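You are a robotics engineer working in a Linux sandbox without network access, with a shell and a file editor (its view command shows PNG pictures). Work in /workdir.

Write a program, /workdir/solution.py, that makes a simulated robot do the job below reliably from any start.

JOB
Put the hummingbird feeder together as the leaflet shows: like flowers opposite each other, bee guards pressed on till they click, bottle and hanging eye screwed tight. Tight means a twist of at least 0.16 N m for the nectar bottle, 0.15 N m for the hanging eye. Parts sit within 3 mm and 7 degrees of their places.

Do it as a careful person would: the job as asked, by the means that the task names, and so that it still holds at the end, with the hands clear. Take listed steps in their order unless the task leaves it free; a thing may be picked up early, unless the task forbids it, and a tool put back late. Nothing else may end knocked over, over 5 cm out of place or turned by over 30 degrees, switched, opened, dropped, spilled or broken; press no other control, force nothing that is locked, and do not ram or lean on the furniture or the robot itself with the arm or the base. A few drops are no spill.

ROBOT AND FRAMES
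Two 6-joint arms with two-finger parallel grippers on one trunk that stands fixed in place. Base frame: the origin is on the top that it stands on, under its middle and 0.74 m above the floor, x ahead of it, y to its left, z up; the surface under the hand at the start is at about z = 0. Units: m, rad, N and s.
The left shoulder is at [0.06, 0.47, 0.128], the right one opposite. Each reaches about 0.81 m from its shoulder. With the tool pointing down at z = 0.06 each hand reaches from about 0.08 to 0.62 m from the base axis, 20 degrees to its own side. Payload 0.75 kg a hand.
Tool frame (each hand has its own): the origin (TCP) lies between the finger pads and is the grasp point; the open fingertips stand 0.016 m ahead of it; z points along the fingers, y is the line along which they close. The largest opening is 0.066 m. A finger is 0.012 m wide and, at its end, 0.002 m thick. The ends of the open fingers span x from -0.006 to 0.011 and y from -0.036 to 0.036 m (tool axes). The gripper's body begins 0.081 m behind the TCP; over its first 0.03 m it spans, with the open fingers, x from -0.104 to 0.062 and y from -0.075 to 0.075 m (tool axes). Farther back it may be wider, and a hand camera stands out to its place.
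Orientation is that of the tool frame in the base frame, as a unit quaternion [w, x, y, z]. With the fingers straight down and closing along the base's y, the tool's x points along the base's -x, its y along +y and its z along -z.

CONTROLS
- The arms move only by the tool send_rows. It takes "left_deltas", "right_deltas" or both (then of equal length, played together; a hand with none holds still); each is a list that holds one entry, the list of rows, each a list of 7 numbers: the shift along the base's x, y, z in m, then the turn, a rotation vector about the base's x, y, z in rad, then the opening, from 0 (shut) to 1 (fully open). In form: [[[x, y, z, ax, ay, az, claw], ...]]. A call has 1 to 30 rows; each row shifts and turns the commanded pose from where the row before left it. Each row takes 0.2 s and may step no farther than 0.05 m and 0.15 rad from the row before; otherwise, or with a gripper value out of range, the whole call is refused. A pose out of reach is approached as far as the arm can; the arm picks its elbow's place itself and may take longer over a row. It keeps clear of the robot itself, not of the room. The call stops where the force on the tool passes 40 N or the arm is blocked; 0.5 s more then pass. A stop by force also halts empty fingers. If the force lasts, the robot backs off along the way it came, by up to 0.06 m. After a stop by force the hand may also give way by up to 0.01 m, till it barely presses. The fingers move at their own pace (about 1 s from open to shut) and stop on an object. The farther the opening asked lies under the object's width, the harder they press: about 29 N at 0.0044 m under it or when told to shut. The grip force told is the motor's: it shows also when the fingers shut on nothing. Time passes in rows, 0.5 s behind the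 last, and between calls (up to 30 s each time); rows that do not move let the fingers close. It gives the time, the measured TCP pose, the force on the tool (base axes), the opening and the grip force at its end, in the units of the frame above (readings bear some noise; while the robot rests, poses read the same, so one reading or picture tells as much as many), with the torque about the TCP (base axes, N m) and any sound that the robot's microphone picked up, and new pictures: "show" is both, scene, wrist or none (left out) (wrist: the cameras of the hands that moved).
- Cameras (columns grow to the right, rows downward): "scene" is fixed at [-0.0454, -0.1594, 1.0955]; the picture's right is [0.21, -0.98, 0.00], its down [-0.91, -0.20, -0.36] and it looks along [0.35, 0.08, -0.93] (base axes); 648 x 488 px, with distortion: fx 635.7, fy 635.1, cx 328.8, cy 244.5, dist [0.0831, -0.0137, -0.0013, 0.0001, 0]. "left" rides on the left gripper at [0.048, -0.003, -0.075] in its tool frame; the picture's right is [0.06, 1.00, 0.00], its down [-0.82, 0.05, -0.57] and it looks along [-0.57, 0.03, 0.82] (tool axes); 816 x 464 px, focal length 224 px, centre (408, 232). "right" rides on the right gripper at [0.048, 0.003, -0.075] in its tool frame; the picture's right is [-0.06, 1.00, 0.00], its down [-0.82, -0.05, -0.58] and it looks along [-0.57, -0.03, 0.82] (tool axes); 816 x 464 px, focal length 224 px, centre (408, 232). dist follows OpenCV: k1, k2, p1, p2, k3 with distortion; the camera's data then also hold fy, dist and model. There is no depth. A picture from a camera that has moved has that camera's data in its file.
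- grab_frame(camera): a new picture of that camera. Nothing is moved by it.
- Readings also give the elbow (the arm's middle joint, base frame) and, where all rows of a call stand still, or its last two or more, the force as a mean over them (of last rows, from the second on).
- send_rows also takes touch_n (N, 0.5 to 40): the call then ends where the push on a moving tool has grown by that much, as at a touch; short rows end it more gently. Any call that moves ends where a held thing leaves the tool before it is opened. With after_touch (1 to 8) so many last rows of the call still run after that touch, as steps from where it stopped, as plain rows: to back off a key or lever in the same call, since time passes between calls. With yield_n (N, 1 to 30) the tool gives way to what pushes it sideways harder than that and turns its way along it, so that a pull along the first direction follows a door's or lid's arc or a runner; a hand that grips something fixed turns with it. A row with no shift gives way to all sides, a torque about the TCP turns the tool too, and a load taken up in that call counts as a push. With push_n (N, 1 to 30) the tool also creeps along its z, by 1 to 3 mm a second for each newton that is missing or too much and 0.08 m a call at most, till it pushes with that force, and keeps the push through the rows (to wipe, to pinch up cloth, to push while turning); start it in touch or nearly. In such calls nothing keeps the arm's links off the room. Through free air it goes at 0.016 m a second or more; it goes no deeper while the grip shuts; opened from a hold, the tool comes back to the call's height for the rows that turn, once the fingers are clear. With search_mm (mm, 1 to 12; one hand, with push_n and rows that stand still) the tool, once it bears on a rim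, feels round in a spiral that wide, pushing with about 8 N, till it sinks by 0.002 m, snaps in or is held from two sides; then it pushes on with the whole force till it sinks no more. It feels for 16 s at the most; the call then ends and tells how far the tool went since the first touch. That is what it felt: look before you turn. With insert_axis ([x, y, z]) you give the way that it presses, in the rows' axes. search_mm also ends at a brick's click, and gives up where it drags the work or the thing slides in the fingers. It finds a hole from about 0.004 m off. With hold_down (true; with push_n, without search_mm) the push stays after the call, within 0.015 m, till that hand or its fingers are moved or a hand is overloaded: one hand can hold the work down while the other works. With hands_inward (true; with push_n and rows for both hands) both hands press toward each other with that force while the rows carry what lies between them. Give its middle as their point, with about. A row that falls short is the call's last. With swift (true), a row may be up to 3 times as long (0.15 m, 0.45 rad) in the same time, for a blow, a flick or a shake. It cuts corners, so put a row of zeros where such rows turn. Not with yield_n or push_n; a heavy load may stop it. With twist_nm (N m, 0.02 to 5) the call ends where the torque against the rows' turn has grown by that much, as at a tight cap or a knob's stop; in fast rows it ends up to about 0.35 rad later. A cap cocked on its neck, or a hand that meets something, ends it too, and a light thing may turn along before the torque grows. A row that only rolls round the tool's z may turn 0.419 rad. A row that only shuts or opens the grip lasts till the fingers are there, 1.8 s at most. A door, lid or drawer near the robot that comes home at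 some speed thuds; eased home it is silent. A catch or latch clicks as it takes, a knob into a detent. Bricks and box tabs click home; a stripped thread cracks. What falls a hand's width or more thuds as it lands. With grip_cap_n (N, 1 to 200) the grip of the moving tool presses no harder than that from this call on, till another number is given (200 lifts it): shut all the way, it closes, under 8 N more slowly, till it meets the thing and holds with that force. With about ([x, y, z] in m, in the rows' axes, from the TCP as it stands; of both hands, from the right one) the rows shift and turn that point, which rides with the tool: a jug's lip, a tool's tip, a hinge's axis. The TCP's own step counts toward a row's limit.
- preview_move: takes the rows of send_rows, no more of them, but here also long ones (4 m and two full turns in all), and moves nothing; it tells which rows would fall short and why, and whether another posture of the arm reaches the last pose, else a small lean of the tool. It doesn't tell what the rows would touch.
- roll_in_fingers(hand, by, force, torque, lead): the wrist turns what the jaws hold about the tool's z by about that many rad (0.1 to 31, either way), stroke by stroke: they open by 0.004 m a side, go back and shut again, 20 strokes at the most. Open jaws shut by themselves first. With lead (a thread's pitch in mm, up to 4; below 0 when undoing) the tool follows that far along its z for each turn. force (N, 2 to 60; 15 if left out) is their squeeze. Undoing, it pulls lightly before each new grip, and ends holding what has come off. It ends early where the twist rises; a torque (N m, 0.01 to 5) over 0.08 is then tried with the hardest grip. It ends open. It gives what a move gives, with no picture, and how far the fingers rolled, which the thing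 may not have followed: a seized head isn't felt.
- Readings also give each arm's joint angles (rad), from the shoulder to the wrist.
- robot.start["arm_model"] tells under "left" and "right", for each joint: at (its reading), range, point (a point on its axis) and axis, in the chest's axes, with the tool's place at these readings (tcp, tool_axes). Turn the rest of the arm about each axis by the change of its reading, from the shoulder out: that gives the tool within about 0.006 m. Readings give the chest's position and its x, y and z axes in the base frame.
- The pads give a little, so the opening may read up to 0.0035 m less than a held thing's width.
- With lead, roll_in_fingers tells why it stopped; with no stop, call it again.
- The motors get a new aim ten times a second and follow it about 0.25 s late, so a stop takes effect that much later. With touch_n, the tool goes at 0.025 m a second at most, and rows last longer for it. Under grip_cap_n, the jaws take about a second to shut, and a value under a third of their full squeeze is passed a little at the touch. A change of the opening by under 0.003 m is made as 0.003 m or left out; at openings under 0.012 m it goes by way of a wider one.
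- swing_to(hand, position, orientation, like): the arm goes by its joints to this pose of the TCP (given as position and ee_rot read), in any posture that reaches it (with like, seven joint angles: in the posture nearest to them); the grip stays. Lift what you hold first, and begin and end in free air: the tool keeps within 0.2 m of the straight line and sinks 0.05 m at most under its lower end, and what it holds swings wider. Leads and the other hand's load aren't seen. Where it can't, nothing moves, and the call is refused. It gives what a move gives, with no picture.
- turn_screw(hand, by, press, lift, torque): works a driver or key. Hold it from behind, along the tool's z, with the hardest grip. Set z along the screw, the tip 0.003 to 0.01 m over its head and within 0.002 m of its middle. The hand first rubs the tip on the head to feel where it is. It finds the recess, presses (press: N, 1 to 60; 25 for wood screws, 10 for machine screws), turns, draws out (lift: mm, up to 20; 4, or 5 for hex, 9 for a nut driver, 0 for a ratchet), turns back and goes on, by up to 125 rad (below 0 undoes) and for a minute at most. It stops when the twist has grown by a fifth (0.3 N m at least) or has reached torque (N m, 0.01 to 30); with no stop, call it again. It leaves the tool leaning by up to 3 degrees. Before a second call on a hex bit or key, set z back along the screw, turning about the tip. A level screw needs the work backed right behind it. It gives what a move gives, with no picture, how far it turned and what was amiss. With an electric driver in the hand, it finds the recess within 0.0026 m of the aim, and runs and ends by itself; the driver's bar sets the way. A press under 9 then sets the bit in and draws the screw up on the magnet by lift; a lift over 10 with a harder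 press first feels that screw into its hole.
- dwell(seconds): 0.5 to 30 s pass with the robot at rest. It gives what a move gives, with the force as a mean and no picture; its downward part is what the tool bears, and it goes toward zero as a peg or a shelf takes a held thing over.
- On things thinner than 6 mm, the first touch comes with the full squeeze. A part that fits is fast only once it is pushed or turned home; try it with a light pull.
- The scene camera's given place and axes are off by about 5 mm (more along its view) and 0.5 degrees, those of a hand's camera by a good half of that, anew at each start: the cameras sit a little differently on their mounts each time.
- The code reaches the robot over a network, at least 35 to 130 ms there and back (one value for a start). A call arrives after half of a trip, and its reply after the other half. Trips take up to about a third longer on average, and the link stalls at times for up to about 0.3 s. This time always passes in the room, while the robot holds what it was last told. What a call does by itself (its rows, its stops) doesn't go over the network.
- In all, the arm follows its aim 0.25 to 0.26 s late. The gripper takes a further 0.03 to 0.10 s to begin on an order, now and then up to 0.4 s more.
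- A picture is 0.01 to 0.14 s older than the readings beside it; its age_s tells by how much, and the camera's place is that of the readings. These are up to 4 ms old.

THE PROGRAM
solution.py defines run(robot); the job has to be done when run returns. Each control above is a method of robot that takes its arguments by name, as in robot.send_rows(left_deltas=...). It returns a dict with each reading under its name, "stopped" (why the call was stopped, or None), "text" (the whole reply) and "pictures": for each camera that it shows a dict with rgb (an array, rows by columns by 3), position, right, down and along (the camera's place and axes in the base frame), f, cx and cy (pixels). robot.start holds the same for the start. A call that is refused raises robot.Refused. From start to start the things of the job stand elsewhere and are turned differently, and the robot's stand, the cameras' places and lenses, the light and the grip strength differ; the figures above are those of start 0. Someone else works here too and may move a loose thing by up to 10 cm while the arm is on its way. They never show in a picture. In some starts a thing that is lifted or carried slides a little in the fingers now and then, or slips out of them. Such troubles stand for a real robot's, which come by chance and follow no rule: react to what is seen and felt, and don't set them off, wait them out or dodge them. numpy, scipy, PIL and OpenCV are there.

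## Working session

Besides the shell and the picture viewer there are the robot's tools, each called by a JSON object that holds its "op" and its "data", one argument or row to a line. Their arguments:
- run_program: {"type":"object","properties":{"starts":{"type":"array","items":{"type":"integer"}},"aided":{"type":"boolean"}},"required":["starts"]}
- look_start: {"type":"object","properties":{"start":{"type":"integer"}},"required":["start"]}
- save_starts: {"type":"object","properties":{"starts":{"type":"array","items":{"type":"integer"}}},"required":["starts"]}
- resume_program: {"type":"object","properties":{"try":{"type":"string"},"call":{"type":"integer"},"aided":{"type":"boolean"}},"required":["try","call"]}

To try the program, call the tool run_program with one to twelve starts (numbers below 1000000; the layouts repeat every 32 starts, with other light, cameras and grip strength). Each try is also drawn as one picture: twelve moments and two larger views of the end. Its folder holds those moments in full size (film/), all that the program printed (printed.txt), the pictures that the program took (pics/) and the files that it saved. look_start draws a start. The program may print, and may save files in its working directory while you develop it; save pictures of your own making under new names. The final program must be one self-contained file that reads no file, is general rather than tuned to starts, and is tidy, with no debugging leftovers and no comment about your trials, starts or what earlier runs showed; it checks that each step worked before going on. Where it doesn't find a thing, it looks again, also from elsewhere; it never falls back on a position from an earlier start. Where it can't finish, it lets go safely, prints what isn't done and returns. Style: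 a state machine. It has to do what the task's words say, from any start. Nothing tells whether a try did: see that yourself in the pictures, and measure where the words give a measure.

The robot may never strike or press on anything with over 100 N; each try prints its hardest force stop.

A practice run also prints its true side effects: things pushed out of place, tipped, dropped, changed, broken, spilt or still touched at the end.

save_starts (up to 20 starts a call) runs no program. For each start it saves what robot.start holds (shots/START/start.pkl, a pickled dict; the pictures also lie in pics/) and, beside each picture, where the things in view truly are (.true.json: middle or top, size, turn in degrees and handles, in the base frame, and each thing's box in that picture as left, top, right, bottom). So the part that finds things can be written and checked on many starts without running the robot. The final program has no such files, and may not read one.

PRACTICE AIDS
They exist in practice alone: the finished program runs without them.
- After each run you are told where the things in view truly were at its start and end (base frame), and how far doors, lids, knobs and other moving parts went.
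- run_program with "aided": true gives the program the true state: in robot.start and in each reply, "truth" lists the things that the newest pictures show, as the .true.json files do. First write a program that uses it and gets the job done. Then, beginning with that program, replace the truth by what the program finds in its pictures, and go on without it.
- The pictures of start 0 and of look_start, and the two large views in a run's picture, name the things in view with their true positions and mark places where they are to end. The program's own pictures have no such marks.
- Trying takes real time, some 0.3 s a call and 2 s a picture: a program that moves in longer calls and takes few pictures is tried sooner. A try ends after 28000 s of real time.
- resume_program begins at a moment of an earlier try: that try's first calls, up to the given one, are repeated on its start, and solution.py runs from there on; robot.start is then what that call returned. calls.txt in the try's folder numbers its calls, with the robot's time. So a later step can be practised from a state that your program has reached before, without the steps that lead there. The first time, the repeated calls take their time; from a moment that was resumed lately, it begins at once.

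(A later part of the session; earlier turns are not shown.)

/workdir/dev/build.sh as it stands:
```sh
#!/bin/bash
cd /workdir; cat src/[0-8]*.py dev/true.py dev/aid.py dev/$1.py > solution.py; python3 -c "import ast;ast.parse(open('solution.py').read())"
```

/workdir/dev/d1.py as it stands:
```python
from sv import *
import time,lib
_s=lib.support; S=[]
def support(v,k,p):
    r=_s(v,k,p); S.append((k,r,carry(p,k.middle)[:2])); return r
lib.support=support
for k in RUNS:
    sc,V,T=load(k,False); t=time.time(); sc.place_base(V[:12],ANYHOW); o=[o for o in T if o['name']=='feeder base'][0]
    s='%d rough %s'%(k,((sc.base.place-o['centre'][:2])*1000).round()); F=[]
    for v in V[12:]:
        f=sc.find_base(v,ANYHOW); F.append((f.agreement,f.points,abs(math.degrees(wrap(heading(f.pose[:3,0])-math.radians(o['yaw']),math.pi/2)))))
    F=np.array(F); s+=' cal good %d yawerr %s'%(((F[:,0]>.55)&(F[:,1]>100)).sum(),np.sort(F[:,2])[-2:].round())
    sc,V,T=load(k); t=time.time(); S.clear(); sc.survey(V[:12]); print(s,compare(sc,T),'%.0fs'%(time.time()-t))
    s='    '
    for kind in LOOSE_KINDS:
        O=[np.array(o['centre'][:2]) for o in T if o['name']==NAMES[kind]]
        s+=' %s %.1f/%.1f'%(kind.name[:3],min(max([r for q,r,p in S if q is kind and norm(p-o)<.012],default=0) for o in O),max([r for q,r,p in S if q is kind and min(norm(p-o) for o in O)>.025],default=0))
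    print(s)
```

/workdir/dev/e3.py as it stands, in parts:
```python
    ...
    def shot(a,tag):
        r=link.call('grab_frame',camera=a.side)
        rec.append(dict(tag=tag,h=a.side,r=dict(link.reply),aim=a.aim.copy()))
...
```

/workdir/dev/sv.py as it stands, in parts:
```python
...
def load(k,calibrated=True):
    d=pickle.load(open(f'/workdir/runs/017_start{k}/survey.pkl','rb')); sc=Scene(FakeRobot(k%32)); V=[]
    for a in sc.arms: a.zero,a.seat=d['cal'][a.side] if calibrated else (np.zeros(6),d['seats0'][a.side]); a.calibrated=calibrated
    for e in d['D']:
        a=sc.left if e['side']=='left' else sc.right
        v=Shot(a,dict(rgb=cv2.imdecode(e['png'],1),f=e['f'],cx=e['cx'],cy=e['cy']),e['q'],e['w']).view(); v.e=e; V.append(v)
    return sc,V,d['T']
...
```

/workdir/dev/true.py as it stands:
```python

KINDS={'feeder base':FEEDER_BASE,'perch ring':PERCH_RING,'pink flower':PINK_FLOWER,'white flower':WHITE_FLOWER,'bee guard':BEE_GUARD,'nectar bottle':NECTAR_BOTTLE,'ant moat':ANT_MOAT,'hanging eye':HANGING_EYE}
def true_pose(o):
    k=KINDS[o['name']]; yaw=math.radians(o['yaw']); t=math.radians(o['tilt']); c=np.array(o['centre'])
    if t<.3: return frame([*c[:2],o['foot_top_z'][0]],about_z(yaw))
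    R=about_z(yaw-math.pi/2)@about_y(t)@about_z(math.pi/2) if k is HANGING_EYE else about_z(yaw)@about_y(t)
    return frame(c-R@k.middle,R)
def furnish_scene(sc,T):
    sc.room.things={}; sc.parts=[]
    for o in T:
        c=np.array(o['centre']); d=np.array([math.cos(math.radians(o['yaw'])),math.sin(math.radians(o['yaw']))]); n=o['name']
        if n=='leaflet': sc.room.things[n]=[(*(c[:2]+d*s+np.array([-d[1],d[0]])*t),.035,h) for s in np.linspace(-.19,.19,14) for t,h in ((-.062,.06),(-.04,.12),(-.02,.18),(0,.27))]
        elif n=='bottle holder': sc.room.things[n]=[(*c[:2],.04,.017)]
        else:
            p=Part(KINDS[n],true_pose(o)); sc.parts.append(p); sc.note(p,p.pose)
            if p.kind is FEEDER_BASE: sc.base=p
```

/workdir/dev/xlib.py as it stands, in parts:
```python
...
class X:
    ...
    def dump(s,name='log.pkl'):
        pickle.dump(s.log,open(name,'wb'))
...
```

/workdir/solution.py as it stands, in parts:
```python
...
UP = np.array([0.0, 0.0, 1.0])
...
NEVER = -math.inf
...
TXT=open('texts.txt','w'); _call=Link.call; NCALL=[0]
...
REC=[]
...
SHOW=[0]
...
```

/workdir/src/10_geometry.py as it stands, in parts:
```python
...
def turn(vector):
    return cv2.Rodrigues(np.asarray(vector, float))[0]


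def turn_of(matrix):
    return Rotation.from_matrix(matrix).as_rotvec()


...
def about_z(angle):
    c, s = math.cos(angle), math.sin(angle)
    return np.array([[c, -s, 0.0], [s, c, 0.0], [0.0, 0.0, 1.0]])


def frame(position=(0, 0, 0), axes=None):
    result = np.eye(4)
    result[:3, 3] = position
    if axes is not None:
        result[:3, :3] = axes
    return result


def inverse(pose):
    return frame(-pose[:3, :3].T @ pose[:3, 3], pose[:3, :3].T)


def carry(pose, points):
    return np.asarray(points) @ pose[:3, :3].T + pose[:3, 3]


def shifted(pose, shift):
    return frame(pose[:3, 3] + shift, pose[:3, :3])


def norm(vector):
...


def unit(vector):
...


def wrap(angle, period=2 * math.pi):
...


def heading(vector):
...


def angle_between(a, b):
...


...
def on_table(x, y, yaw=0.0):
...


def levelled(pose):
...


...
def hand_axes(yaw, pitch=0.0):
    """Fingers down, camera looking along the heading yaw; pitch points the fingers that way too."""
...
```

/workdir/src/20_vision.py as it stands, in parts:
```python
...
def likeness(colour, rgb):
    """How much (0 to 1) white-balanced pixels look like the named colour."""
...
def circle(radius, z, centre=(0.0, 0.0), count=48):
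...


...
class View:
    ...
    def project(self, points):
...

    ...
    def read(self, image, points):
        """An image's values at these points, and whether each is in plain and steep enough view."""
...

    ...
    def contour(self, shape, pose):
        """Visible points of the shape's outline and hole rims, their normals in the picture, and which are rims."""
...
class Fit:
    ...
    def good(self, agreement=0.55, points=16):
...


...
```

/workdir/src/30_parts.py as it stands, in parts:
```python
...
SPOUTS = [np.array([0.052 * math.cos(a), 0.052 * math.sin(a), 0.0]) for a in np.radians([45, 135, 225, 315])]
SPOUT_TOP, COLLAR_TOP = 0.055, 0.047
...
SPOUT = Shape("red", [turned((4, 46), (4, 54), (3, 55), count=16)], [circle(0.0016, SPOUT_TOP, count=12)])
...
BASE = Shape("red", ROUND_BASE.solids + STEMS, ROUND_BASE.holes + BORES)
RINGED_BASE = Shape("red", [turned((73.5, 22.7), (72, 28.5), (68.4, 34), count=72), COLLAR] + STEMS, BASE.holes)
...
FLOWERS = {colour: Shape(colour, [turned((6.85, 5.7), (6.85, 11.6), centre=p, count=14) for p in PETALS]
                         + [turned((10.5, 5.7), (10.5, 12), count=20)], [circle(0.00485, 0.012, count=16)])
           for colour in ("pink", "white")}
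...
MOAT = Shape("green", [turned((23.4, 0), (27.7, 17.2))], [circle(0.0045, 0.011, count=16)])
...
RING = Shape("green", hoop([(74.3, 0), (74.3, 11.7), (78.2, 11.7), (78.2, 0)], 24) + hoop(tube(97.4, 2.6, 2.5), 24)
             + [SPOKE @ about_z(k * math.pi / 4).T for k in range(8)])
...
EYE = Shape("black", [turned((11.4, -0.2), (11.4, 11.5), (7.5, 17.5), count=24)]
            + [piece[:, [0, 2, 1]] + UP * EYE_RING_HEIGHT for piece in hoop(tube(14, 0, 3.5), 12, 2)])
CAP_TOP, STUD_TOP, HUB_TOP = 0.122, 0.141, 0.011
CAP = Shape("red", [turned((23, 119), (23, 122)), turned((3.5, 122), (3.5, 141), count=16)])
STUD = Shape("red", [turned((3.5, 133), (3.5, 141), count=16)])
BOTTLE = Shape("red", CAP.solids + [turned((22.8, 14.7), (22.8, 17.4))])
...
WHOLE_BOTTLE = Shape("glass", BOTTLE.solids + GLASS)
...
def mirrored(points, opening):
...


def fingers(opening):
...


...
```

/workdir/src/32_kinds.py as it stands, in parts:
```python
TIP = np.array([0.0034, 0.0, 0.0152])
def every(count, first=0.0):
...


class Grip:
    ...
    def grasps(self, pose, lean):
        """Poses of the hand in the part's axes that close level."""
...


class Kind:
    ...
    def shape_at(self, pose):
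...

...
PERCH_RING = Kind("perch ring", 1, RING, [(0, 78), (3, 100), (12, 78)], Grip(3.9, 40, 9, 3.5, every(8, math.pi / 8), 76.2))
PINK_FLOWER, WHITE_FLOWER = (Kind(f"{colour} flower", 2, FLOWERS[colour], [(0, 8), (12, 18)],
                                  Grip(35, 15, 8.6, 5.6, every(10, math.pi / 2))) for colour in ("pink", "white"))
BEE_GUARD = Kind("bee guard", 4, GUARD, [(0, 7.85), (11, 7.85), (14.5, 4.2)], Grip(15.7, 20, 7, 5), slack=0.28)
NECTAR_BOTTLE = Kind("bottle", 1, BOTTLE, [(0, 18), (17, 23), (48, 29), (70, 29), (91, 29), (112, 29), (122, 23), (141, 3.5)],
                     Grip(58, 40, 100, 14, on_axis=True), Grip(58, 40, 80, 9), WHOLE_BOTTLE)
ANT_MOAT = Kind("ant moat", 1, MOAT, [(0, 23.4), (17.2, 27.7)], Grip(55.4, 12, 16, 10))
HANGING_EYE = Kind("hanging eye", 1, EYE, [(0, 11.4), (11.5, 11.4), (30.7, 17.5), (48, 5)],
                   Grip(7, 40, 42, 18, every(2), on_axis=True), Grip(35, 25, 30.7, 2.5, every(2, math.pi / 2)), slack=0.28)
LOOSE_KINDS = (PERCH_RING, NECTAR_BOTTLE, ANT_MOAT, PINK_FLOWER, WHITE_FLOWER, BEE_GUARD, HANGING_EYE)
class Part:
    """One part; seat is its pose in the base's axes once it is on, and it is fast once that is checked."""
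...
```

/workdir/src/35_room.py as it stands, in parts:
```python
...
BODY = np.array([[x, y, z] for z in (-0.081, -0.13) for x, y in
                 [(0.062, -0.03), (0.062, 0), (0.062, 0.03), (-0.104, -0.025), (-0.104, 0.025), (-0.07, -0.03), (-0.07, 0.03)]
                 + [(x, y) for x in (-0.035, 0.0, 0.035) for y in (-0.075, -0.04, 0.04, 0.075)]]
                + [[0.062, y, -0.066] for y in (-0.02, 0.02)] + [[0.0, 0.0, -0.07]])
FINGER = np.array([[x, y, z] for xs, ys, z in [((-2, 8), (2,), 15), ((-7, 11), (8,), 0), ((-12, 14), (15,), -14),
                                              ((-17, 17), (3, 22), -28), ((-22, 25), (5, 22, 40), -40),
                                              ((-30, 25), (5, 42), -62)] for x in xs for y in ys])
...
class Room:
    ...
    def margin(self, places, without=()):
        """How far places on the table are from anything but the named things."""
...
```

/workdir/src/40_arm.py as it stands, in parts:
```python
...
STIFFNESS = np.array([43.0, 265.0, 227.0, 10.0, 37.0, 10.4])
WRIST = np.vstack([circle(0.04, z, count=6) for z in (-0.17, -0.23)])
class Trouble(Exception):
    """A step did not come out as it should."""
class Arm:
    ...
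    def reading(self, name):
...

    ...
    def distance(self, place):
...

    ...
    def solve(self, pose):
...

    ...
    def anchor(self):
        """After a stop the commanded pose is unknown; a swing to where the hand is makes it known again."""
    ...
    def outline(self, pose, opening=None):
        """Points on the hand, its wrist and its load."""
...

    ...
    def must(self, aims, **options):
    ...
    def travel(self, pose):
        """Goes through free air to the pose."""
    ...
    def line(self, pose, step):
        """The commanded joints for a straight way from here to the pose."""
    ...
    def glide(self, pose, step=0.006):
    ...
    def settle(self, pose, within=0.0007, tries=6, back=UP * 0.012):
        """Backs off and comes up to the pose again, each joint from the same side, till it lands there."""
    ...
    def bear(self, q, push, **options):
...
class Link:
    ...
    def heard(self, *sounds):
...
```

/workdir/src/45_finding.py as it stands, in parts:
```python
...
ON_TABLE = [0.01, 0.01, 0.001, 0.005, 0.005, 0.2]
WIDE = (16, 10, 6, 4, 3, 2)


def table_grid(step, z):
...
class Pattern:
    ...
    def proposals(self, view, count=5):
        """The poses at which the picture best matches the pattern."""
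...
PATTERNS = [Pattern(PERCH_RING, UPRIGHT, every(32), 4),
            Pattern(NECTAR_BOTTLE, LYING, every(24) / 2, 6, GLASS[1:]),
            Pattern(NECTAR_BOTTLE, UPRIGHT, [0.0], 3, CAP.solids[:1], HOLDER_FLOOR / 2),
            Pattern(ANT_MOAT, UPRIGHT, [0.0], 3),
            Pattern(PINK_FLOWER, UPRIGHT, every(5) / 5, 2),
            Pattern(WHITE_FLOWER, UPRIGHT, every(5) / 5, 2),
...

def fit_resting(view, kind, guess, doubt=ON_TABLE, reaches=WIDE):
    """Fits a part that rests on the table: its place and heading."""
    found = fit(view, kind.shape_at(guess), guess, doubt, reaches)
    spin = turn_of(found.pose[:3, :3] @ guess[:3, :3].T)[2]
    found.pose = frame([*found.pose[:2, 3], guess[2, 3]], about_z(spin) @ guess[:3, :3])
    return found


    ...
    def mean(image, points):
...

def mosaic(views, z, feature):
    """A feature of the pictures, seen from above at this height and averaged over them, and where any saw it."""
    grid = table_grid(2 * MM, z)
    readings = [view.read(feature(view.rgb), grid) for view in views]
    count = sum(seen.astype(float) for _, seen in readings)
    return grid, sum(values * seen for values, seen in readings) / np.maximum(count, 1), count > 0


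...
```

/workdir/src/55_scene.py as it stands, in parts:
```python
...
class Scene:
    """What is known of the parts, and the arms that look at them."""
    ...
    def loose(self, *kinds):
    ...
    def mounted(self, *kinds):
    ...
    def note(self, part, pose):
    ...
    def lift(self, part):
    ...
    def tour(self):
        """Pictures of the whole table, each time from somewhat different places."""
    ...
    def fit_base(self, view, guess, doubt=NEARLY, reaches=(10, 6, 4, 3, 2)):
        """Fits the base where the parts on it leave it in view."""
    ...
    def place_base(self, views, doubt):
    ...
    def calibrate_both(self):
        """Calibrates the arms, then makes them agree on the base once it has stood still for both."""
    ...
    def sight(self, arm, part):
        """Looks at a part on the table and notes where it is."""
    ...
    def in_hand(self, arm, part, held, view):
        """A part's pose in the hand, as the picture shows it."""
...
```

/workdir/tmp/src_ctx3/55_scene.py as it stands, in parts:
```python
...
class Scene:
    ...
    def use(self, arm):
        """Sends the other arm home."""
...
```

View /workdir/tmp/a.png

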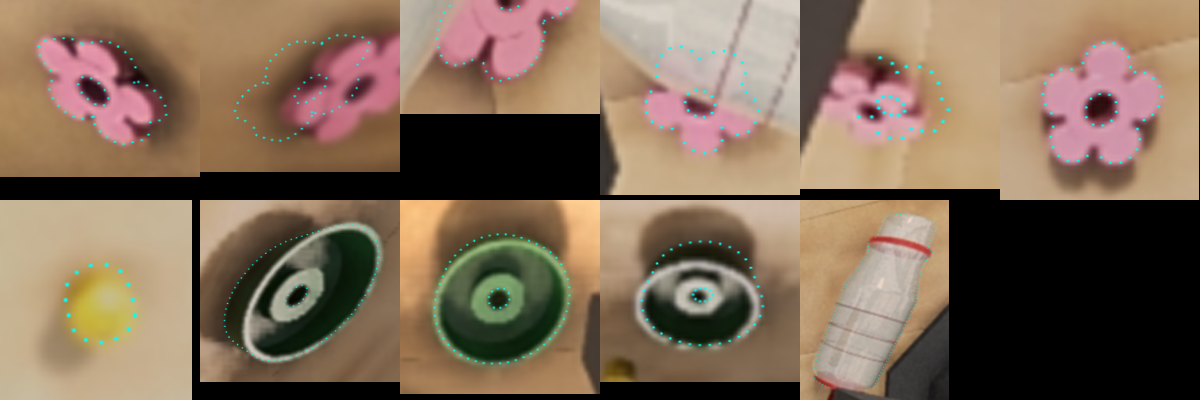

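```bash
cd /workdir && python3 - <<'E'
s=open('src/45_finding.py').read()
a=s.index('def fit_resting'); b=s.index('def mosaic')
s=s[:a]+'''def around_axis(view, image, pose, points):
    """An image's mean at points of a part, for every turn of SPINS about its axis, and whether all were seen."""
    values, seen = view.read(image, carry(pose, np.array([points @ about_z(spin).T for spin in SPINS])))
    return np.sum(values * seen, axis=1) / np.maximum(seen.sum(axis=1), 1), seen.all(axis=1)


def spun_to_spouts(view, pose, flowers):
    """The base's pose turned so that the spouts' bores, and the flowers that are on, lie where the picture has them."""
    light, scores = np.log(view.rgb.max(axis=-1) + 15), 0.0
    for spout in SPOUTS:
        (bore, seen), (rim, whole) = (around_axis(view, light, pose, circle(r, SPOUT_TOP, spout, 8)) for r in (0.0006, 0.003))
        scores += np.clip(rim - bore, -0.1, 0.6) * seen * whole
    for flower in flowers:
        petals = carry(flower.seat, circle(0.012, 0.012, count=20))
        scores += 2 * around_axis(view, likeness(flower.shape.colour, view.rgb), pose, petals)[0]
    return pose @ frame(axes=about_z(SPINS[np.argmax(scores)]))


def spun_to_spokes(view, pose):
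    spokes = np.vstack([circle(radius, 0.004, count=8) for radius in (0.084, 0.087, 0.09)])
    scores = around_axis(view, 1 - likeness("wood", view.rgb), pose, spokes)[0]
    return pose @ frame(axes=about_z(wrap(SPINS[np.argmax(scores)], math.pi / 4)))


def fit_resting(view, kind, guess):
    """Fits a part that rests on the table: its place and heading."""
    found = fit(view, kind.shape_at(guess), guess, ON_TABLE, WIDE)
    if kind is PERCH_RING:
        found = fit(view, RING, spun_to_spokes(view, found.pose), ON_TABLE, (4, 3, 2))
    spin = turn_of(found.pose[:3, :3] @ guess[:3, :3].T)[2]
    found.pose = frame([*found.pose[:2, 3], guess[2, 3]], about_z(spin) @ guess[:3, :3])
    return found


def sightings(view, kind):
    """Fits of this kind of part wherever a picture seems to show one."""
    guesses = [pose for pattern in PATTERNS if pattern.kind is kind for pose in pattern.proposals(view)]
    guesses += [kind.resting(carry(pose, kind.middle), about_z(math.pi) @ pose[:3, :3])
                for pose in guesses if kind.shape_at(pose) is WHOLE_BOTTLE]
    return [found for found in (fit_resting(view, kind, guess) for guess in guesses) if found.good(0.4, 10)]


def support(views, part):
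    """How far the pictures that should show a part bear it out, and the part as the best of them has it."""
    total, best = 0.0, (0.0, part.pose)
    for view in views:
        seen = view.read(view.hidden, carry(part.pose, part.kind.hull))[1].mean()
        if seen > 0.4:
            found = fit_resting(view, part.kind, part.pose)
            steep = unit(view.camera[:3, 3] - part.pose[:3, 3])[2]
            total += (found.agreement - 0.4) * seen * steep ** 2
            best = max(best, (found.agreement ** 2 * seen * steep, found.pose), key=lambda option: option[0])
    return total, Part(part.kind, best[1])


def find_parts(views, kind, count, room):
    """Up to so many parts of a kind that the pictures agree on."""
    candidates, parts = [], []
    for found in sorted((found for view in views for found in sightings(view, kind)), key=lambda found: -found.merit):
        part = Part(kind, found.pose)
        if room.margin(part.place[None])[0] > 0 and not any(
                norm(part.place - other.place) < 0.006 and part.pose[:3, 2] @ other.pose[:3, 2] > 0.9 for other in candidates):
            candidates.append(part)
    for score, part in sorted((support(views, part) for part in candidates[:8 * count + 12]), key=lambda option: -option[0]):
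        if score > 0.1 and len(parts) < count and all(norm(part.place - other.place) > kind.radius + 0.01 for other in parts):
            parts.append(part)
    return parts


'''+s[b:]
s=s.replace('WIDE = (16, 10, 6, 4, 3, 2)\n','WIDE = (16, 10, 6, 4, 3, 2)\nSPINS = every(240)\n')
open('src/45_finding.py','w').write(s)
s=open('dev/d1.py').read()
s=s.replace('''def support(v,k,p):
    r=_s(v,k,p); S.append((k,r,carry(p,k.middle)[:2])); return r''','''def support(v,p):
    r=_s(v,p); S.append((p.kind,r[0],r[1].place)); return r''')
a=s.index('    sc,V,T=load(k,False)'); b=s.index('    sc,V,T=load(k);')
s=s[:a]+'    s=k\n'+s[b:]
open('dev/d1.py','w').write(s)
E
cat > src/60_handling.py <<'E'


# ----------------------------------------------------------------- handling

SMALL_LEANS = np.radians([0, 12, -12, 24, -24, 36, -36])
RIGHTING_LEANS = np.radians([sign * lean for lean in range(45, 96, 5) for sign in (1, -1)])
LYING_LEANS = np.radians([sign * lean for lean in range(50, 131, 10) for sign in (1, -1)])
WORK_AREA = np.array([[x, y] for x in np.arange(0.08, 0.52, 0.015) for y in np.arange(-0.42, 0.3, 0.015)])


def backed(hand, distance):
    return hand @ frame(-UP * distance)


class Move:
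    """A way to take a part with one arm and to bring it to a goal; held is the part's pose in the hand."""

    def __init__(self, score, arm, part, grasp, goal):
        self.score, self.arm, self.part, self.grasp, self.goal = score, arm, part, grasp, goal
        self.grip, self.held = part.grip, None

    @property
    def overlap(self):
        """How far the hand must back off to have its fingertips clear of the part."""
        skin = carry(inverse(self.grasp), self.part.kind.skin)
        return TIP[2] - skin[np.hypot(skin[:, 0], skin[:, 1]) < 0.035, 2].min() + 0.012

    @property
    def gripped(self):
        return -0.0045 < self.arm.width - self.grip.width < 0.003

    def hand_for(self, spot):
        """The hand, turned as planned, that has the held part's foot at this spot."""
        return frame(spot, (self.goal @ self.grasp)[:3, :3]) @ frame(-self.held[:3, 3])


class Handling:
    """Plans and makes the moves of single parts."""

    def __init__(self, scene):
        self.scene, self.room, self.carrying = scene, scene.room, None

    def comfort(self, arm, hand, opening, without):
        """How well a pose of the hand suits the arm's joints and the room."""
        ease = arm.ease(hand)
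        if ease >= 0.03:
            ease = min(ease, arm.ease(shifted(hand, UP * 0.03)), arm.ease(backed(hand, 0.04)))
        if ease < 0.03:
            return NEVER
        body, pads = carry(hand, np.vstack([BODY, WRIST])), carry(hand, np.vstack(mirrored(FINGER, opening)))
        gap = min(self.room.gap(np.vstack([body, pads]), [*without, "table"]), body[:, 2].min(), 10 * pads[:, 2].min())
        return NEVER if gap < 0.003 else 2 * min(ease, 0.5) + 80 * min(gap, 0.012)

    def pick(self, arm, part, lean):
        """The best grasp with this lean, and its score."""
        options = [(NEVER, None)]
        for grasp in part.grip.grasps(part.pose, lean):
            hand = part.pose @ grasp
            low = carry(hand, np.vstack(mirrored(FINGER, part.grip.opening)))[:, 2].min()
            hand = shifted(hand, UP * max(0.0, 0.0015 - low))
            options.append((self.comfort(arm, hand, part.grip.opening, self.scene.riders(part)), inverse(part.pose) @ hand))
        return max(options, key=lambda option: option[0])

    def plan(self, part, arms, leans, goals, without=()):
        """The best move to one of goals(grasp), pairs of a bonus and a pose; None if there is none."""
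        best = Move(NEVER, None, part, None, None)
        for arm in arms:
            for lean in leans:
                taking, grasp = self.pick(arm, part, lean)
                for bonus, goal in goals(grasp) if taking > NEVER else ():
                    score = taking + bonus - 2 * part.upright * abs(lean)
                    if score + 2 > best.score:
                        score += self.comfort(arm, goal @ grasp, part.grip.width + 0.008, [*self.scene.riders(part), *without])
                        if score > best.score:
                            best = Move(score, arm, part, grasp, goal)
        return best if best.arm else None

    def handy_spots(self, part, count):
        """The best free places for a part, with their bonus: near the base, where the right hand works well."""
        right, base = self.scene.right, self.scene.base
        room = self.room.margin(WORK_AREA, [part]) - part.kind.radius - 0.012
        ranked = sorted(((25 * min(free, 0.05) - 12 * max(abs(right.distance(place) - 0.35) - 0.09, 0.0)
                          - 2 * norm(place - base.place) - norm(place - part.place), place)
                         for place, free in zip(WORK_AREA, room) if free > 0.008), key=lambda spot: -spot[0])
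        spots = []
        for bonus, place in ranked:
            if len(spots) < count and all(norm(place - other) > 0.045 for _, other in spots):
                spots.append((bonus, place))
        return spots

    def righting(self, part):
        """The best move that stands a lying part up, letting it tip the last few degrees if its foot is wide."""
        spots = self.handy_spots(part, 8)

        def goals(grasp):
            back = unit(np.cross(UP, grasp[:3, 2]))
            return [(bonus - 3 * short, part.kind.resting(place, about_z(yaw) @ turn(back * short)))
                    for short in np.arange(0, part.kind.slack + 0.001, 0.07) for bonus, place in spots for yaw in every(18)]

        return self.plan(part, self.scene.arms, RIGHTING_LEANS, goals)

    def shifting(self, part):
        """The best move to a handier place; a lying part is to point its top at the right shoulder."""
        goals = []
        for bonus, place in self.handy_spots(part, 50):
            for yaw in every(12):
                axes = about_z(yaw) @ part.pose[:3, :3]
                off = abs(wrap(heading(axes[:, 2]) - heading(self.scene.right.shoulder[:2] - place)))
                if norm(place - part.place) > 0.03 or not part.upright and abs(wrap(yaw)) > 0.3:
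                    goals.append((bonus - 2 * off * (not part.upright), part.kind.resting(place, axes)))
        return self.plan(part, self.scene.arms, SMALL_LEANS if part.upright else LYING_LEANS, lambda grasp: goals)

    def prepare(self, part):
        """Stands a part up or brings it to a handier place."""
        move = (None if part.upright else self.righting(part)) or self.shifting(part)
        if move is None:
            raise Trouble(f"neither hand can take the {part.kind.name}")
        self.set_down(move)

    def stage(self, arm, reach):
        """One move towards having the base within an arm's reach, with room for the ring; False if that is so."""
        base, riders = self.scene.base, self.scene.riders(self.scene.base)
        small = self.scene.loose(PINK_FLOWER, WHITE_FLOWER, BEE_GUARD, ANT_MOAT, HANGING_EYE)
        needed = PERCH_RING.radius + 0.004
        if arm.distance(base.place) < reach and (riders[1:] or self.room.margin(base.place[None], riders)[0] > needed):
            return False

        def in_the_way(place):
            return [part for part in small if norm(part.place - place) < needed + part.kind.radius + 0.014]

        room = self.room.margin(WORK_AREA, riders + small)
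        spots = [(len(in_the_way(place)) + 3 * norm(place - base.place) + 10 * abs(arm.distance(place) - reach + 0.04), place)
                 for place, free in zip(WORK_AREA, room)
                 if free > needed + 0.01 and norm(place) > 0.18 and 0.3 < arm.distance(place) < reach - 0.008]
        for _, place in sorted(spots, key=lambda spot: spot[0])[:40]:
            self.room.things["reserved"] = [(*place, needed, 0.0)]
            if in_the_way(place):
                move = next(filter(None, map(self.shifting, in_the_way(place))), None)
            else:
                move = self.plan(base, self.scene.arms, SMALL_LEANS, lambda grasp: [(0.0, on_table(*place, yaw)) for yaw in every(24)])
            del self.room.things["reserved"]
            if move:
                self.set_down(move)
                return True
        raise Trouble("there is no place for the base")

    def take(self, move):
        """Looks at the part till it stays put, grips it and lifts it."""
        arm, part, grip = move.arm, move.part, move.grip
        self.scene.use(arm)
        arm.opening, planned = grip.opening, part.place
        for look in range(5):
            hover = backed(part.pose @ move.grasp, move.overlap + (0.0 if look else 0.04))
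            arm.travel(hover if arm.ease(hover) > 0 else backed(part.pose @ move.grasp, move.overlap))
            before = part.place
            self.scene.sight(arm, part)
            if norm(part.place - planned) > 0.025:
                raise Trouble(f"the {part.kind.name} has moved")
            if look and norm(part.place - before) < 0.002:
                break
        hand = part.pose @ move.grasp
        arm.glide(hand)
        if norm(arm.pose[:3, 3] - hand[:3, 3]) > 0.002:
            arm.settle(hand, 0.0015, 2, -hand[:3, 2] * 0.008)
        arm.grip(0.0, grip.force)
        held = inverse(arm.pose) @ part.pose
        move.held = shifted(held, [0.0, -carry(held @ move.grasp, grip.pad)[1], 0.0])
        self.check_grip(move)
        self.carrying, arm.load = move, carry(move.held, part.kind.hull)
        self.scene.lift(part)
        arm.glide(shifted(arm.pose, UP * 0.025), 0.01)
        self.look_in_hand(move)

    def check_grip(self, move):
        if not move.gripped:
            raise Trouble(f"the fingers do not hold the {move.part.kind.name} rightly")

    def look_in_hand(self, move, tolerance=0.0):
        """Notes how the part sits in the fingers, if that has changed; gives the view without the part."""
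        self.check_grip(move)
        view = move.arm.look()
        held = self.scene.in_hand(move.arm, move.part, move.held, view)
        if norm((held - move.held)[:3, 3]) > tolerance:
            move.held = held
        return view.without(move.part.kind.lying_shape.solids, move.arm.pose @ held)

    def let_go(self, move, pose):
        """Opens a little and backs off along the fingers."""
        arm = move.arm
        arm.grip(arm.width + 0.009)
        self.carrying, arm.load = None, arm.load[:0]
        self.scene.note(move.part, pose)
        arm.glide(backed(arm.pose, move.overlap), 0.01)

    def set_down(self, move):
        self.take(move)
        self.lower(move)
        self.scene.sight(move.arm, move.part)

    def lower(self, move):
        """Sets the held part on the table at the move's goal."""
        arm = move.arm
        arm.travel(shifted(move.goal @ inverse(move.held), UP * 0.02))
        self.look_in_hand(move)
        hand = move.goal @ inverse(move.held)
        arm.glide(hand, 0.004)
        if abs(arm.pose[2, 3] - hand[2, 3]) > 0.0015:
            arm.settle(hand, 0.004, 2, UP * 0.005)
        pose = arm.pose @ move.held
        self.let_go(move, levelled(pose) if pose[2, 2] > 0.9 else pose)

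    def free_hands(self):
        """Puts what is still held back where it was taken, opens both hands and takes them home."""
        move = self.carrying
        if move and move.gripped:
            try:
                move.arm.anchor()
                move.arm.glide(shifted(move.arm.pose, UP * 0.02), 0.01)
                move.goal = move.part.pose
                self.lower(move)
            except Trouble as trouble:
                print(f"While putting the {move.part.kind.name} back: {trouble}")
        self.carrying = None
        for arm in self.scene.arms:
            arm.anchor()
            arm.grip(arm.width + 0.012)
            arm.load = arm.load[:0]
            away = backed(arm.pose, 0.05)
            if self.room.gap(arm.outline(arm.pose)) < 0.03 and arm.ease(away) > 0:
                arm.glide(away, 0.01)
            arm.travel(arm.home)
E
cat > src/70_mounting.py <<'E'


# ----------------------------------------------------------------- mounting

RING_SEAT, RING_RELEASE, FLOWER_SEAT, GUARD_REST, GUARD_SEAT, GUARD_HEIGHT = 0.011, 0.0295, 0.034, 0.048, 0.046, 0.0145
BOTTLE_SEAT = 0.034
MOAT_SEAT, STUD_END = BOTTLE_SEAT + CAP_TOP, BOTTLE_SEAT + STUD_TOP
EYE_SEAT = MOAT_SEAT + HUB_TOP
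PROBES = np.array([[0, 0, 0], [0, 0, 0], [1, 0, 0], [-1, 0, 0], [0, 1, 0], [0, -1, 0]]) * 0.0013
ROLL_END = 2.8


class Mounting:
    """Puts the parts on the base. Each method makes one move and checks it."""

    def __init__(self, scene, handling):
        self.scene, self.handling, self.base, self.arm = scene, handling, scene.base, scene.right

    def plan(self, part, spots, leans=(0.0,), arms=None, spins=every(24)):
        """A move that brings the part to one of these spots on the base; one that is out of reach is brought nearer."""
        def goals(grasp):
            poses = [self.base.pose @ frame(spot, about_z(spin)) for spot in spots for spin in spins]
            return [(0.8 * unit(self.base.place - pose[:2, 3]) @ (pose @ grasp)[:2, 0] * (norm(spots[0][:2]) > 0), pose)
                    for pose in poses]

        without = self.scene.riders(self.base)
        move = self.handling.plan(part, arms or [self.arm], leans, goals, without) if part.upright else None
        if move is None:
            self.handling.prepare(part)
        return move

    def locate(self, view, spot, mark=None, origin=None):
        """Where the picture has a spot of the base; a mark is a shape close to the spot, at origin on the base."""
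        pose = self.base.pose
        if not self.scene.mounted(NECTAR_BOTTLE):
            found = self.scene.fit_base(view, pose)
            if not found.good(0.45, 60):
                raise Trouble("the base is not where it was")
            pose = found.pose
            self.scene.note(self.base, levelled(pose))
        if mark:
            near = mark is SPOUT
            found = fit(view, mark, pose @ frame(origin), [0.001 if near else 0.005] * 2 + [0.0005] + [0.001] * 3,
                        (3, 2, 2) if near else WIDE)
            if found.good(0.45, 12):
                return carry(found.pose, spot - origin)
            if not near:
                raise Trouble("the bottle's stud is not where it was")
        return carry(pose, spot)

    def insert(self, move, spot, entry, mark=None, origin=None, peek=0.0, hover=0.004):
        """Lines the held part up over a spot of the base and lowers it so far in; gives the spot as it was seen."""
        arm = move.arm
        aside = -(move.goal @ move.grasp)[:3, 0] * peek
        for probe in PROBES:
            arm.travel(move.hand_for(carry(self.base.pose, spot) + UP * 0.02 + aside))
            target = self.locate(self.handling.look_in_hand(move, 0.0015), spot, mark, origin)
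            arm.settle(move.hand_for(target + probe + UP * hover))
            if mark is None:
                target = self.locate(self.handling.look_in_hand(move, 0.0015), spot)
                if norm((arm.pose - move.hand_for(target + probe))[:2, 3]) > 0.0007:
                    arm.settle(move.hand_for(target + probe + UP * hover))
            above = arm.pose
            arm.must(arm.line(move.hand_for(target + probe - UP * entry), 0.002), free=False)
            if entry < 0.003 or (arm.pose @ move.held)[2, 3] < target[2] - 0.0025:
                return target + probe
            arm.glide(shifted(above, UP * 0.01))
        raise Trouble(f"the {move.part.kind.name} does not go in")

    def slip_on(self, move, spot, seat, **seeing):
        """Takes a part, slides it down over the pin that ends at the spot and lets it go on its seat."""
        self.handling.take(move)
        target = self.insert(move, spot, 0.008, **seeing)
        move.arm.must(move.arm.line(move.hand_for(target + UP * (seat + 0.001 - spot[2])), 0.003), free=False)
        self.release(move, frame([*spot[:2], seat], levelled(inverse(self.base.pose) @ move.goal)[:3, :3]))

    def release(self, move, seat):
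        """Lets go of a part and checks that it sits there."""
        part = move.part
        self.handling.let_go(move, self.base.pose @ seat)
        view = move.arm.look()
        found = fit(view, part.kind.shape, part.pose, [0.001, 0.001, 0.004, 0.05, 0.05, 0.1], (8, 5, 3, 2))
        if not (found.good(0.4) and found.pose[2, 3] - part.pose[2, 3] < 0.003 and found.pose[2, 2] > math.cos(0.11)):
            raise Trouble(f"the {part.kind.name} does not sit on its place")
        part.seat = seat

    def ring(self, ring):
        spot = UP * RING_RELEASE
        move = self.plan(ring, [spot], SMALL_LEANS, self.scene.arms, every(8))
        if move:
            arm = move.arm
            self.handling.take(move)
            arm.travel(shifted(move.goal @ inverse(move.held), UP * 0.035))
            spin = inverse(levelled(self.base.pose)) @ move.goal
            for height in (0.015, 0.009):
                centre = self.locate(self.handling.look_in_hand(move), spot)
                hand = frame(centre, (self.base.pose @ spin)[:3, :3]) @ inverse(move.held)
                arm.settle(shifted(hand, UP * height), 0.001)
            arm.glide(hand, 0.002)
            self.release(move, frame(UP * RING_SEAT, spin[:3, :3]))
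            ring.fast = True

    def flower(self, flower):
        """Like flowers go on opposite spouts."""
        taken = {round(heading(other.seat[:3, 3]) / (math.pi / 2) - 0.5) % 4: other.kind
                 for other in self.scene.mounted(PINK_FLOWER, WHITE_FLOWER)}
        spouts = [k for k in range(4) if k not in taken and taken.get((k + 2) % 4, flower.kind) is flower.kind
                  and flower.kind not in (taken.get((k + 1) % 4), taken.get((k + 3) % 4))]
        move = self.plan(flower, [SPOUTS[k] + UP * SPOUT_TOP for k in spouts], SMALL_LEANS[:5])
        if move:
            self.slip_on(move, (inverse(self.base.pose) @ move.goal)[:3, 3], FLOWER_SEAT)
            flower.fast = True

    def guard(self, guard):
        """A guard slides down its spout by itself once its mouth is over the tip."""
        spouts = [spout for spout in SPOUTS
                  if all(norm(other.seat[:2, 3] - spout[:2]) > 0.01 for other in self.scene.mounted(BEE_GUARD))]
        move = self.plan(guard, [spout + UP * SPOUT_TOP for spout in spouts], SMALL_LEANS[:5])
        if move:
            spot = (inverse(self.base.pose) @ move.goal)[:3, 3]
            self.handling.take(move)
            self.insert(move, spot, 0.002, SPOUT, spot * [1, 1, 0])
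            self.release(move, frame([*spot[:2], GUARD_REST]))

    def press(self, guard):
        """Presses a guard with the shut fingertips, harder and harder, till it clicks."""
        arm, spot = self.arm, guard.seat[:3, 3] + UP * GUARD_HEIGHT
        top = carry(self.base.pose, spot)
        hands = [frame(top, hand_axes(yaw)) @ frame(-TIP) for yaw in every(24)]
        hand = max(hands, key=lambda hand: self.handling.comfort(arm, hand, 0.0, self.scene.riders(self.base))
                   + unit(self.base.place - top[:2]) @ hand[:2, 0])
        self.scene.use(arm)
        arm.opening = 0.0
        arm.travel(shifted(hand, UP * 0.015))
        arm.grip(0.0, 40)
        hand = shifted(hand, self.locate(arm.look(), spot) - top)
        arm.settle(shifted(hand, UP * 0.003), 0.001)
        for push in (4, 10, 15, 20, 25, 29, 33):
            stopped = arm.bear(arm.solve(hand), push)
            guard.fast = self.scene.link.heard("snap", "click")
            if guard.fast or stopped or arm.pose[2, 3] < hand[2, 3] - 0.01:
                break
        arm.anchor()
        arm.bear(arm.solve(hand), 0)
        arm.glide(shifted(hand, UP * 0.025))
        if not guard.fast:
            raise Trouble("a bee guard has not clicked")
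        guard.seat[2, 3] = GUARD_SEAT

    def bottle(self, bottle):
        spot = UP * COLLAR_TOP
        move = self.plan(bottle, [spot])
        if move:
            self.handling.take(move)
            self.insert(move, spot, 0.006, hover=0.006)
            self.screw(move, BOTTLE_SEAT, 0.003, None)

    def moat(self, moat):
        spot = UP * STUD_END
        move = self.plan(moat, [spot])
        if move:
            self.slip_on(move, spot, MOAT_SEAT, mark=CAP, origin=UP * BOTTLE_SEAT, peek=0.032)
            moat.fast = True

    def eye(self, eye):
        spot = UP * STUD_END
        move = self.plan(eye, [spot])
        if move:
            self.handling.take(move)
            self.insert(move, spot, 0.002, STUD, UP * BOTTLE_SEAT, 0.015)
            self.screw(move, EYE_SEAT, 0.0012, math.pi)

    def screw(self, move, seat, pitch, stroke):
        """Turns the held part down its thread with the wrist, taking a new grip after each stroke, and tightens it."""
        arm, part, upright = self.arm, move.part, self.arm.pose

        def joints(roll, sink=0.0):
            q = arm.solve(frame([*upright[:2, 3], arm.pose[2, 3] - sink], upright[:3, :3]))
            return np.r_[q[:5], roll]

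        def regrip(roll):
            q = joints(arm.joints[5])
            arm.bear(q, 0)
            arm.grip(max(move.grip.opening, 0.046))
            arm.bear(np.r_[q[:5], roll], 0)
            arm.grip(0.0)
            self.handling.check_grip(move)

        for _ in range(24):
            start = arm.joints[5]
            end = min(start + (stroke or 2 * ROLL_END), ROLL_END)
            arm.bear(joints(start), 7)
            stopped = arm.bear(joints(end, pitch * (end - start) / (2 * math.pi)), 7, twist_nm=0.1)
            self.handling.carrying = None
            arm.anchor()
            if stopped and arm.joints[5] < 2.3:
                break
            regrip(arm.joints[5] - stroke * (1 + (arm.joints[5] > 2 * stroke - ROLL_END)) if stroke else -ROLL_END)
        part.seat, part.fast = frame(UP * seat), self.tighten(joints(arm.joints[5]))
        foot = (arm.pose @ move.held)[:3, 3]
        self.scene.note(self.base, on_table(*upright[:2, 3], heading(self.base.pose[:3, 0])))
        self.handling.let_go(move, self.base.pose @ part.seat)
        if not part.fast or abs(foot[2] - seat) > 0.004:
            raise Trouble(f"the {part.kind.name} is not screwed tight")

    def tighten(self, q):
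        """Turns on till the wrist lags by the twist wanted, pressing so that the base does not turn along."""
        arm, tight = self.arm, False
        for push in (14, 19, 24):
            q[5] = arm.joints[5]
            arm.bear(q, push)
            for _ in range(8):
                q[5] += 0.016
                stopped = arm.bear(q, push)
                tight = (q[5] - arm.joints[5]) * STIFFNESS[5] > 0.32
                if tight or stopped:
                    break
            if tight or stopped:
                break
        arm.anchor()
        q[5] = arm.joints[5]
        arm.bear(q, 0)
        return tight
E
cat > src/80_machine.py <<'E'


# ------------------------------------------------------------ state machine

State = enum.Enum("State", "CALIBRATE SURVEY RING FLOWERS GUARDS BOTTLE MOAT EYE FINISH RECOVER")
RING_REACH, WORK_REACH = 0.62, 0.46
MOST_TROUBLES, MOST_MOVES = 6, 40


class Job:
    """Each state makes one move and names the next state; any trouble leads to RECOVER and a new survey."""

    def __init__(self, robot):
        self.scene = Scene(robot)
        self.handling = Handling(self.scene)
        self.mounting = Mounting(self.scene, self.handling)
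        self.visits, self.troubles, self.shots = collections.Counter(), collections.Counter(), None

    def run(self):
        state = State.CALIBRATE
        while state:
            self.visits[state] += 1
            try:
                state = getattr(self, state.name.lower())() if self.visits[state] <= MOST_MOVES else self.finish()
            except Trouble as trouble:
                print(f"{state.name}: {trouble}")
                self.troubles[state] += 1
                state = State.RECOVER if self.troubles[state] <= MOST_TROUBLES else self.finish()

    def next_loose(self, *kinds):
        """The part of these kinds to take next, or None if all are on."""
        if len(self.scene.mounted(*kinds)) == sum(kind.count for kind in kinds):
            return None
        if not self.scene.loose(*kinds):
            raise Trouble(f"no loose {' or '.join(kind.name for kind in kinds)} is to be seen")
        return min(self.scene.loose(*kinds), key=lambda part: self.scene.right.distance(part.place))

    def calibrate(self):
        self.shots = self.scene.tour()
        self.scene.place_base([shot.view() for shot in self.shots], ANYHOW)
        self.scene.calibrate_both()
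        return State.SURVEY

    def survey(self):
        shots, self.shots = self.shots or self.scene.tour(), None
        self.scene.survey([shot.view() for shot in shots])
        return State.RING

    def ring(self):
        ring = self.next_loose(PERCH_RING)
        if ring is None:
            return State.FLOWERS
        if not self.handling.stage(self.scene.left, RING_REACH):
            self.mounting.ring(ring)
        return State.RING

    def flowers(self):
        flower = self.next_loose(PINK_FLOWER, WHITE_FLOWER)
        if flower is None:
            return State.GUARDS
        if not self.handling.stage(self.scene.right, WORK_REACH):
            self.mounting.flower(flower)
        return State.FLOWERS

    def guards(self):
        resting = [guard for guard in self.scene.mounted(BEE_GUARD) if not guard.fast]
        if resting:
            self.mounting.press(resting[0])
        elif self.next_loose(BEE_GUARD) is None:
            return State.BOTTLE
        elif not self.handling.stage(self.scene.right, WORK_REACH + 0.01):
            self.mounting.guard(self.next_loose(BEE_GUARD))
        return State.GUARDS

    def bottle(self):
        bottle = self.next_loose(NECTAR_BOTTLE)
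        if bottle is None:
            return State.MOAT
        if not self.handling.stage(self.scene.right, WORK_REACH + 0.01):
            self.mounting.bottle(bottle)
        return State.BOTTLE

    def moat(self):
        moat = self.next_loose(ANT_MOAT)
        if moat is None:
            return State.EYE
        self.mounting.moat(moat)
        return State.MOAT

    def eye(self):
        eye = self.next_loose(HANGING_EYE)
        if eye is None:
            return State.FINISH
        self.mounting.eye(eye)
        return State.EYE

    def recover(self):
        self.handling.free_hands()
        return State.SURVEY if self.visits[State.SURVEY] else State.CALIBRATE

    def finish(self):
        try:
            self.handling.free_hands()
        except Trouble as trouble:
            print(f"The hands did not get home: {trouble}")
        left = [kind.name for kind in LOOSE_KINDS if sum(part.fast for part in self.scene.mounted(kind)) < kind.count]
        print(f"Not done: {', '.join(left)}." if left else "The feeder is put together.")


def run(robot):
    Job(robot).run()
E
cat > dev/aid.py <<'E'

import pickle,time,traceback
np.set_printoptions(precision=4, suppress=True, linewidth=200)
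LOG=open('log.txt','w'); TXT=open('texts.txt','w'); NCALL=[0]; LINK=[None]; SHOW=[0]; REC=[]
def log(*a): print('#%d'%NCALL[0],*a,file=LOG); LOG.flush()
def mm(v): return (np.asarray(v)*1000).round(1)
NAMES={v:k for k,v in KINDS.items()}
def tp(part,near=None):
    near=part.place if near is None else near
    O=[o for o in LINK[0].reply.get('truth') or [] if o['name']==NAMES[part.kind]]
    if not O: return None
    o=min(O,key=lambda o:norm(np.array(o['centre'][:2])-near[:2])); return 'T(%d %d z%d yaw%d tilt%d)'%(*np.round(np.array(o['centre'][:2])*1000),round(o['foot_top_z'][0]*1000),o['yaw'],o['tilt'])
def hook(cls,name,before=None,after=None):
    f=getattr(cls,name)
    def g(*a,**k):
        if before: before(*a,**k)
        r=f(*a,**k)
        if after: after(r,*a,**k)
        return r
    setattr(cls,name,g)
def _called(r,self,name,**k):
    NCALL[0]+=1; LINK[0]=self
    extra=[l for l in r['text'].split('\n') if not l.startswith(('left_','left j','right_','right j','chest','t:'))] if name!='grab_frame' else []
    side=k.get('hand') or k.get('camera') or ('left' if 'left_deltas' in k else 'right')
    print(f'#{NCALL[0]}',name,{a:(b if 'deltas' not in a else len(b[0])) for a,b in k.items() if a not in('position','orientation','like')},*[self.reply[side+'_'+n] for n in('position','wrist_force','ft_torque','gripper_width','grip_force')],extra,file=TXT); TXT.flush()
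    if extra: log('   !',' | '.join(extra)[:230])
hook(Link,'call',after=_called)
hook(Arm,'send',after=lambda r,s,aims,free=True,**o:REC.append(dict(n=NCALL[0],side=s.side,aim=s.aim,q=s.joints,f=s.reading('wrist_force'),m=s.reading('ft_torque'),adrift=s.adrift,free=free,pose=s.pose,lead=s.lead.copy())))
def show(view,items,name):
    im=cv2.resize(np.clip(view.rgb,0,255).astype(np.uint8)[:,:,::-1],None,fx=2,fy=2,interpolation=cv2.INTER_CUBIC)
    for shape,pose in items:
        P,n,r=view.contour(shape,pose)
        for w in view.project(carry(pose,P)): cv2.circle(im,tuple(np.round((w+.5)*16-4).astype(int)),6,(255,255,0),-1,cv2.LINE_AA,3)
    cv2.imwrite(f'o{NCALL[0]:04d}_{name}.jpg',im[:700,300:1332])
_fit=fit
def fit(view,shape,guess,*a,**k):
    f=_fit(view,shape,guess,*a,**k)
    if SHOW[0]:
        name={id(SPOUT):'spout',id(STUD):'stud',id(CAP):'cap',id(BASE):'base',id(RINGED_BASE):'base'}.get(id(shape),shape.colour)
        show(view,[(shape,f.pose)],name); log('     fit',name,'%.2f/%d'%(f.agreement,f.points),mm(f.pose[:3,3]-guess[:3,3]),np.degrees(turn_of(f.pose[:3,:3]@guess[:3,:3].T)).round(1))
    return f
def _quiet(*a,**k): SHOW[0]=0
def _surveyed(r,sc,views):
    SHOW[0]=1; log('survey',' '.join('%s(%d %d%s)'%(p.kind.name[:3],*p.place*1000,'' if p.upright else ' lying') for p in [sc.base]+sc.parts if p.seat is None))
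hook(Scene,'survey',_quiet,_surveyed)
hook(Calibration,'solve',after=lambda r,c:c.tips and log('calibrated',c.arm.side,len(c.sightings),'misfit %.2f'%r[0],mm(c.errors)))
hook(Scene,'calibrate_both',after=lambda r,sc:log('base',mm(sc.base.place),round(math.degrees(heading(sc.base.pose[:3,0]))),tp(sc.base),[mm(a.zero[0]) for a in sc.arms]))
hook(Handling,'take',lambda h,m:log('TAKE',m.part.kind.name,m.arm.side,'score %.1f'%m.score,mm(m.part.place),'->',mm(m.goal[:3,3]),'tilts',*[round(math.degrees(angle_between((p@m.grasp)[:3,2],-UP))) for p in (m.part.pose,m.goal)]),
     lambda r,h,m:log('  held',mm(m.held[:3,3]-inverse(m.grasp)[:3,3]),'w',m.arm.width,m.arm.reading('grip_force'),tp(m.part)))
hook(Handling,'let_go',lambda h,m,p:log('  let go',mm((m.arm.pose@m.held)[:3,3]),m.arm.reading('wrist_force')))
hook(Scene,'sight',after=lambda r,sc,a,p:log('  seen',mm(p.place),tp(p)))
hook(Arm,'settle',lambda a,p,*x,**k:setattr(a,'n0',NCALL[0]),lambda r,a,p,*x,**k:log('    settled',NCALL[0]-a.n0,mm((a.pose-p)[:3,3])))
hook(Mounting,'insert',after=lambda r,s,m,*a,**k:log('  in',mm((m.arm.pose@m.held)[:3,3]-r),m.arm.reading('wrist_force')))
hook(Mounting,'release',after=lambda r,s,m,seat:log('  ON',m.part.kind.name,tp(m.part),tp(s.base)))
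hook(Arm,'bear',after=lambda r,a,q,push,**k:log('    bear',push,mm(a.pose[:3,3]),'roll %.2f lag %.3f'%(a.joints[5],q[5]-a.joints[5]),a.reading('wrist_force'),a.reading('ft_torque')[2],a.width))
hook(Trouble,'__init__',lambda t,*a:log('TROUBLE',*a))
_run=run
def run(robot):
    try: (EXPERIMENT if 'EXPERIMENT' in globals() else _run)(robot)
    except Exception: log(traceback.format_exc()); print('CRASH')
    finally: pickle.dump(REC,open('rec.pkl','wb')); log('end',time.process_time())
E
echo > dev/full.py; dev/build.sh full; cd dev; timeout 500 python3 d1.py
```

```text
9 ['feeder base 7mm up=True', 'perch ring 6mm up=True', 'white flower 8mm up=True'] 23s
     per 1.3/0.0 bot 1.2/0.0 ant 1.5/0.0 pin 1.2/0.0 whi 1.0/0.0 bee 1.1/0.0 han 2.3/0.1
14 ['pink flower 6mm up=True', 'bee guard 8mm up=True', 'bee guard 12mm up=True', 'nectar bottle 10mm up=False', 'ant moat 9mm up=True', 'hanging eye 6mm up=False', 'holder'] 19s
     per 0.9/0.0 bot 0.2/-0.1 ant 0.5/0.0 pin 0.6/0.0 whi 1.8/0.0 bee 0.6/0.0 han 1.0/0.1
28 ['feeder base 6mm up=True'] 18s
     per 1.0/0.0 bot 0.4/-0.1 ant 1.2/0.1 pin 0.5/0.0 whi 0.9/0.0 bee 0.3/0.0 han 0.9/0.1
33 [] 14s
     per 1.2/0.0 bot 0.3/0.0 ant 1.6/0.0 pin 1.0/0.0 whi 1.0/0.0 bee 1.4/0.0 han 1.4/0.1
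35 [] 15s
     per 0.5/0.0 bot 0.2/0.0 ant 0.9/0.0 pin 0.9/0.0 whi 0.8/-0.1 bee 0.4/0.0 han 1.4/0.1
37 [] 17s
     per 1.0/0.0 bot 0.9/0.0 ant 1.5/0.0 pin 1.2/0.0 whi 1.3/0.0 bee 0.9/0.0 han 0.9/0.1
42 [] 15s
     per 1.1/0.0 bot 1.1/0.0 ant 1.0/0.0 pin 0.4/0.0 whi 0.5/0.0 bee 1.3/0.0 han 0.9/0.1
47 ['white flower 6mm up=True'] 17s
     per 1.1/0.0 bot 0.7/0.0 ant 1.0/0.0 pin 0.7/0.0 whi 1.1/0.0 bee 0.8/0.0 han 1.0/0.1
50 [] 14s
     per 1.0/0.0 bot 0.4/0.0 ant 1.5/0.0 pin 0.2/0.0 whi 1.3/0.0 bee 1.2/0.0 han 1.0/0.1
56 [] 16s
     per 0.8/0.0 bot 0.3/-0.6 ant 0.9/-0.0 pin 0.5/0.0 whi 1.6/0.0 bee 0.5/0.0 han 1.1/0.1
```

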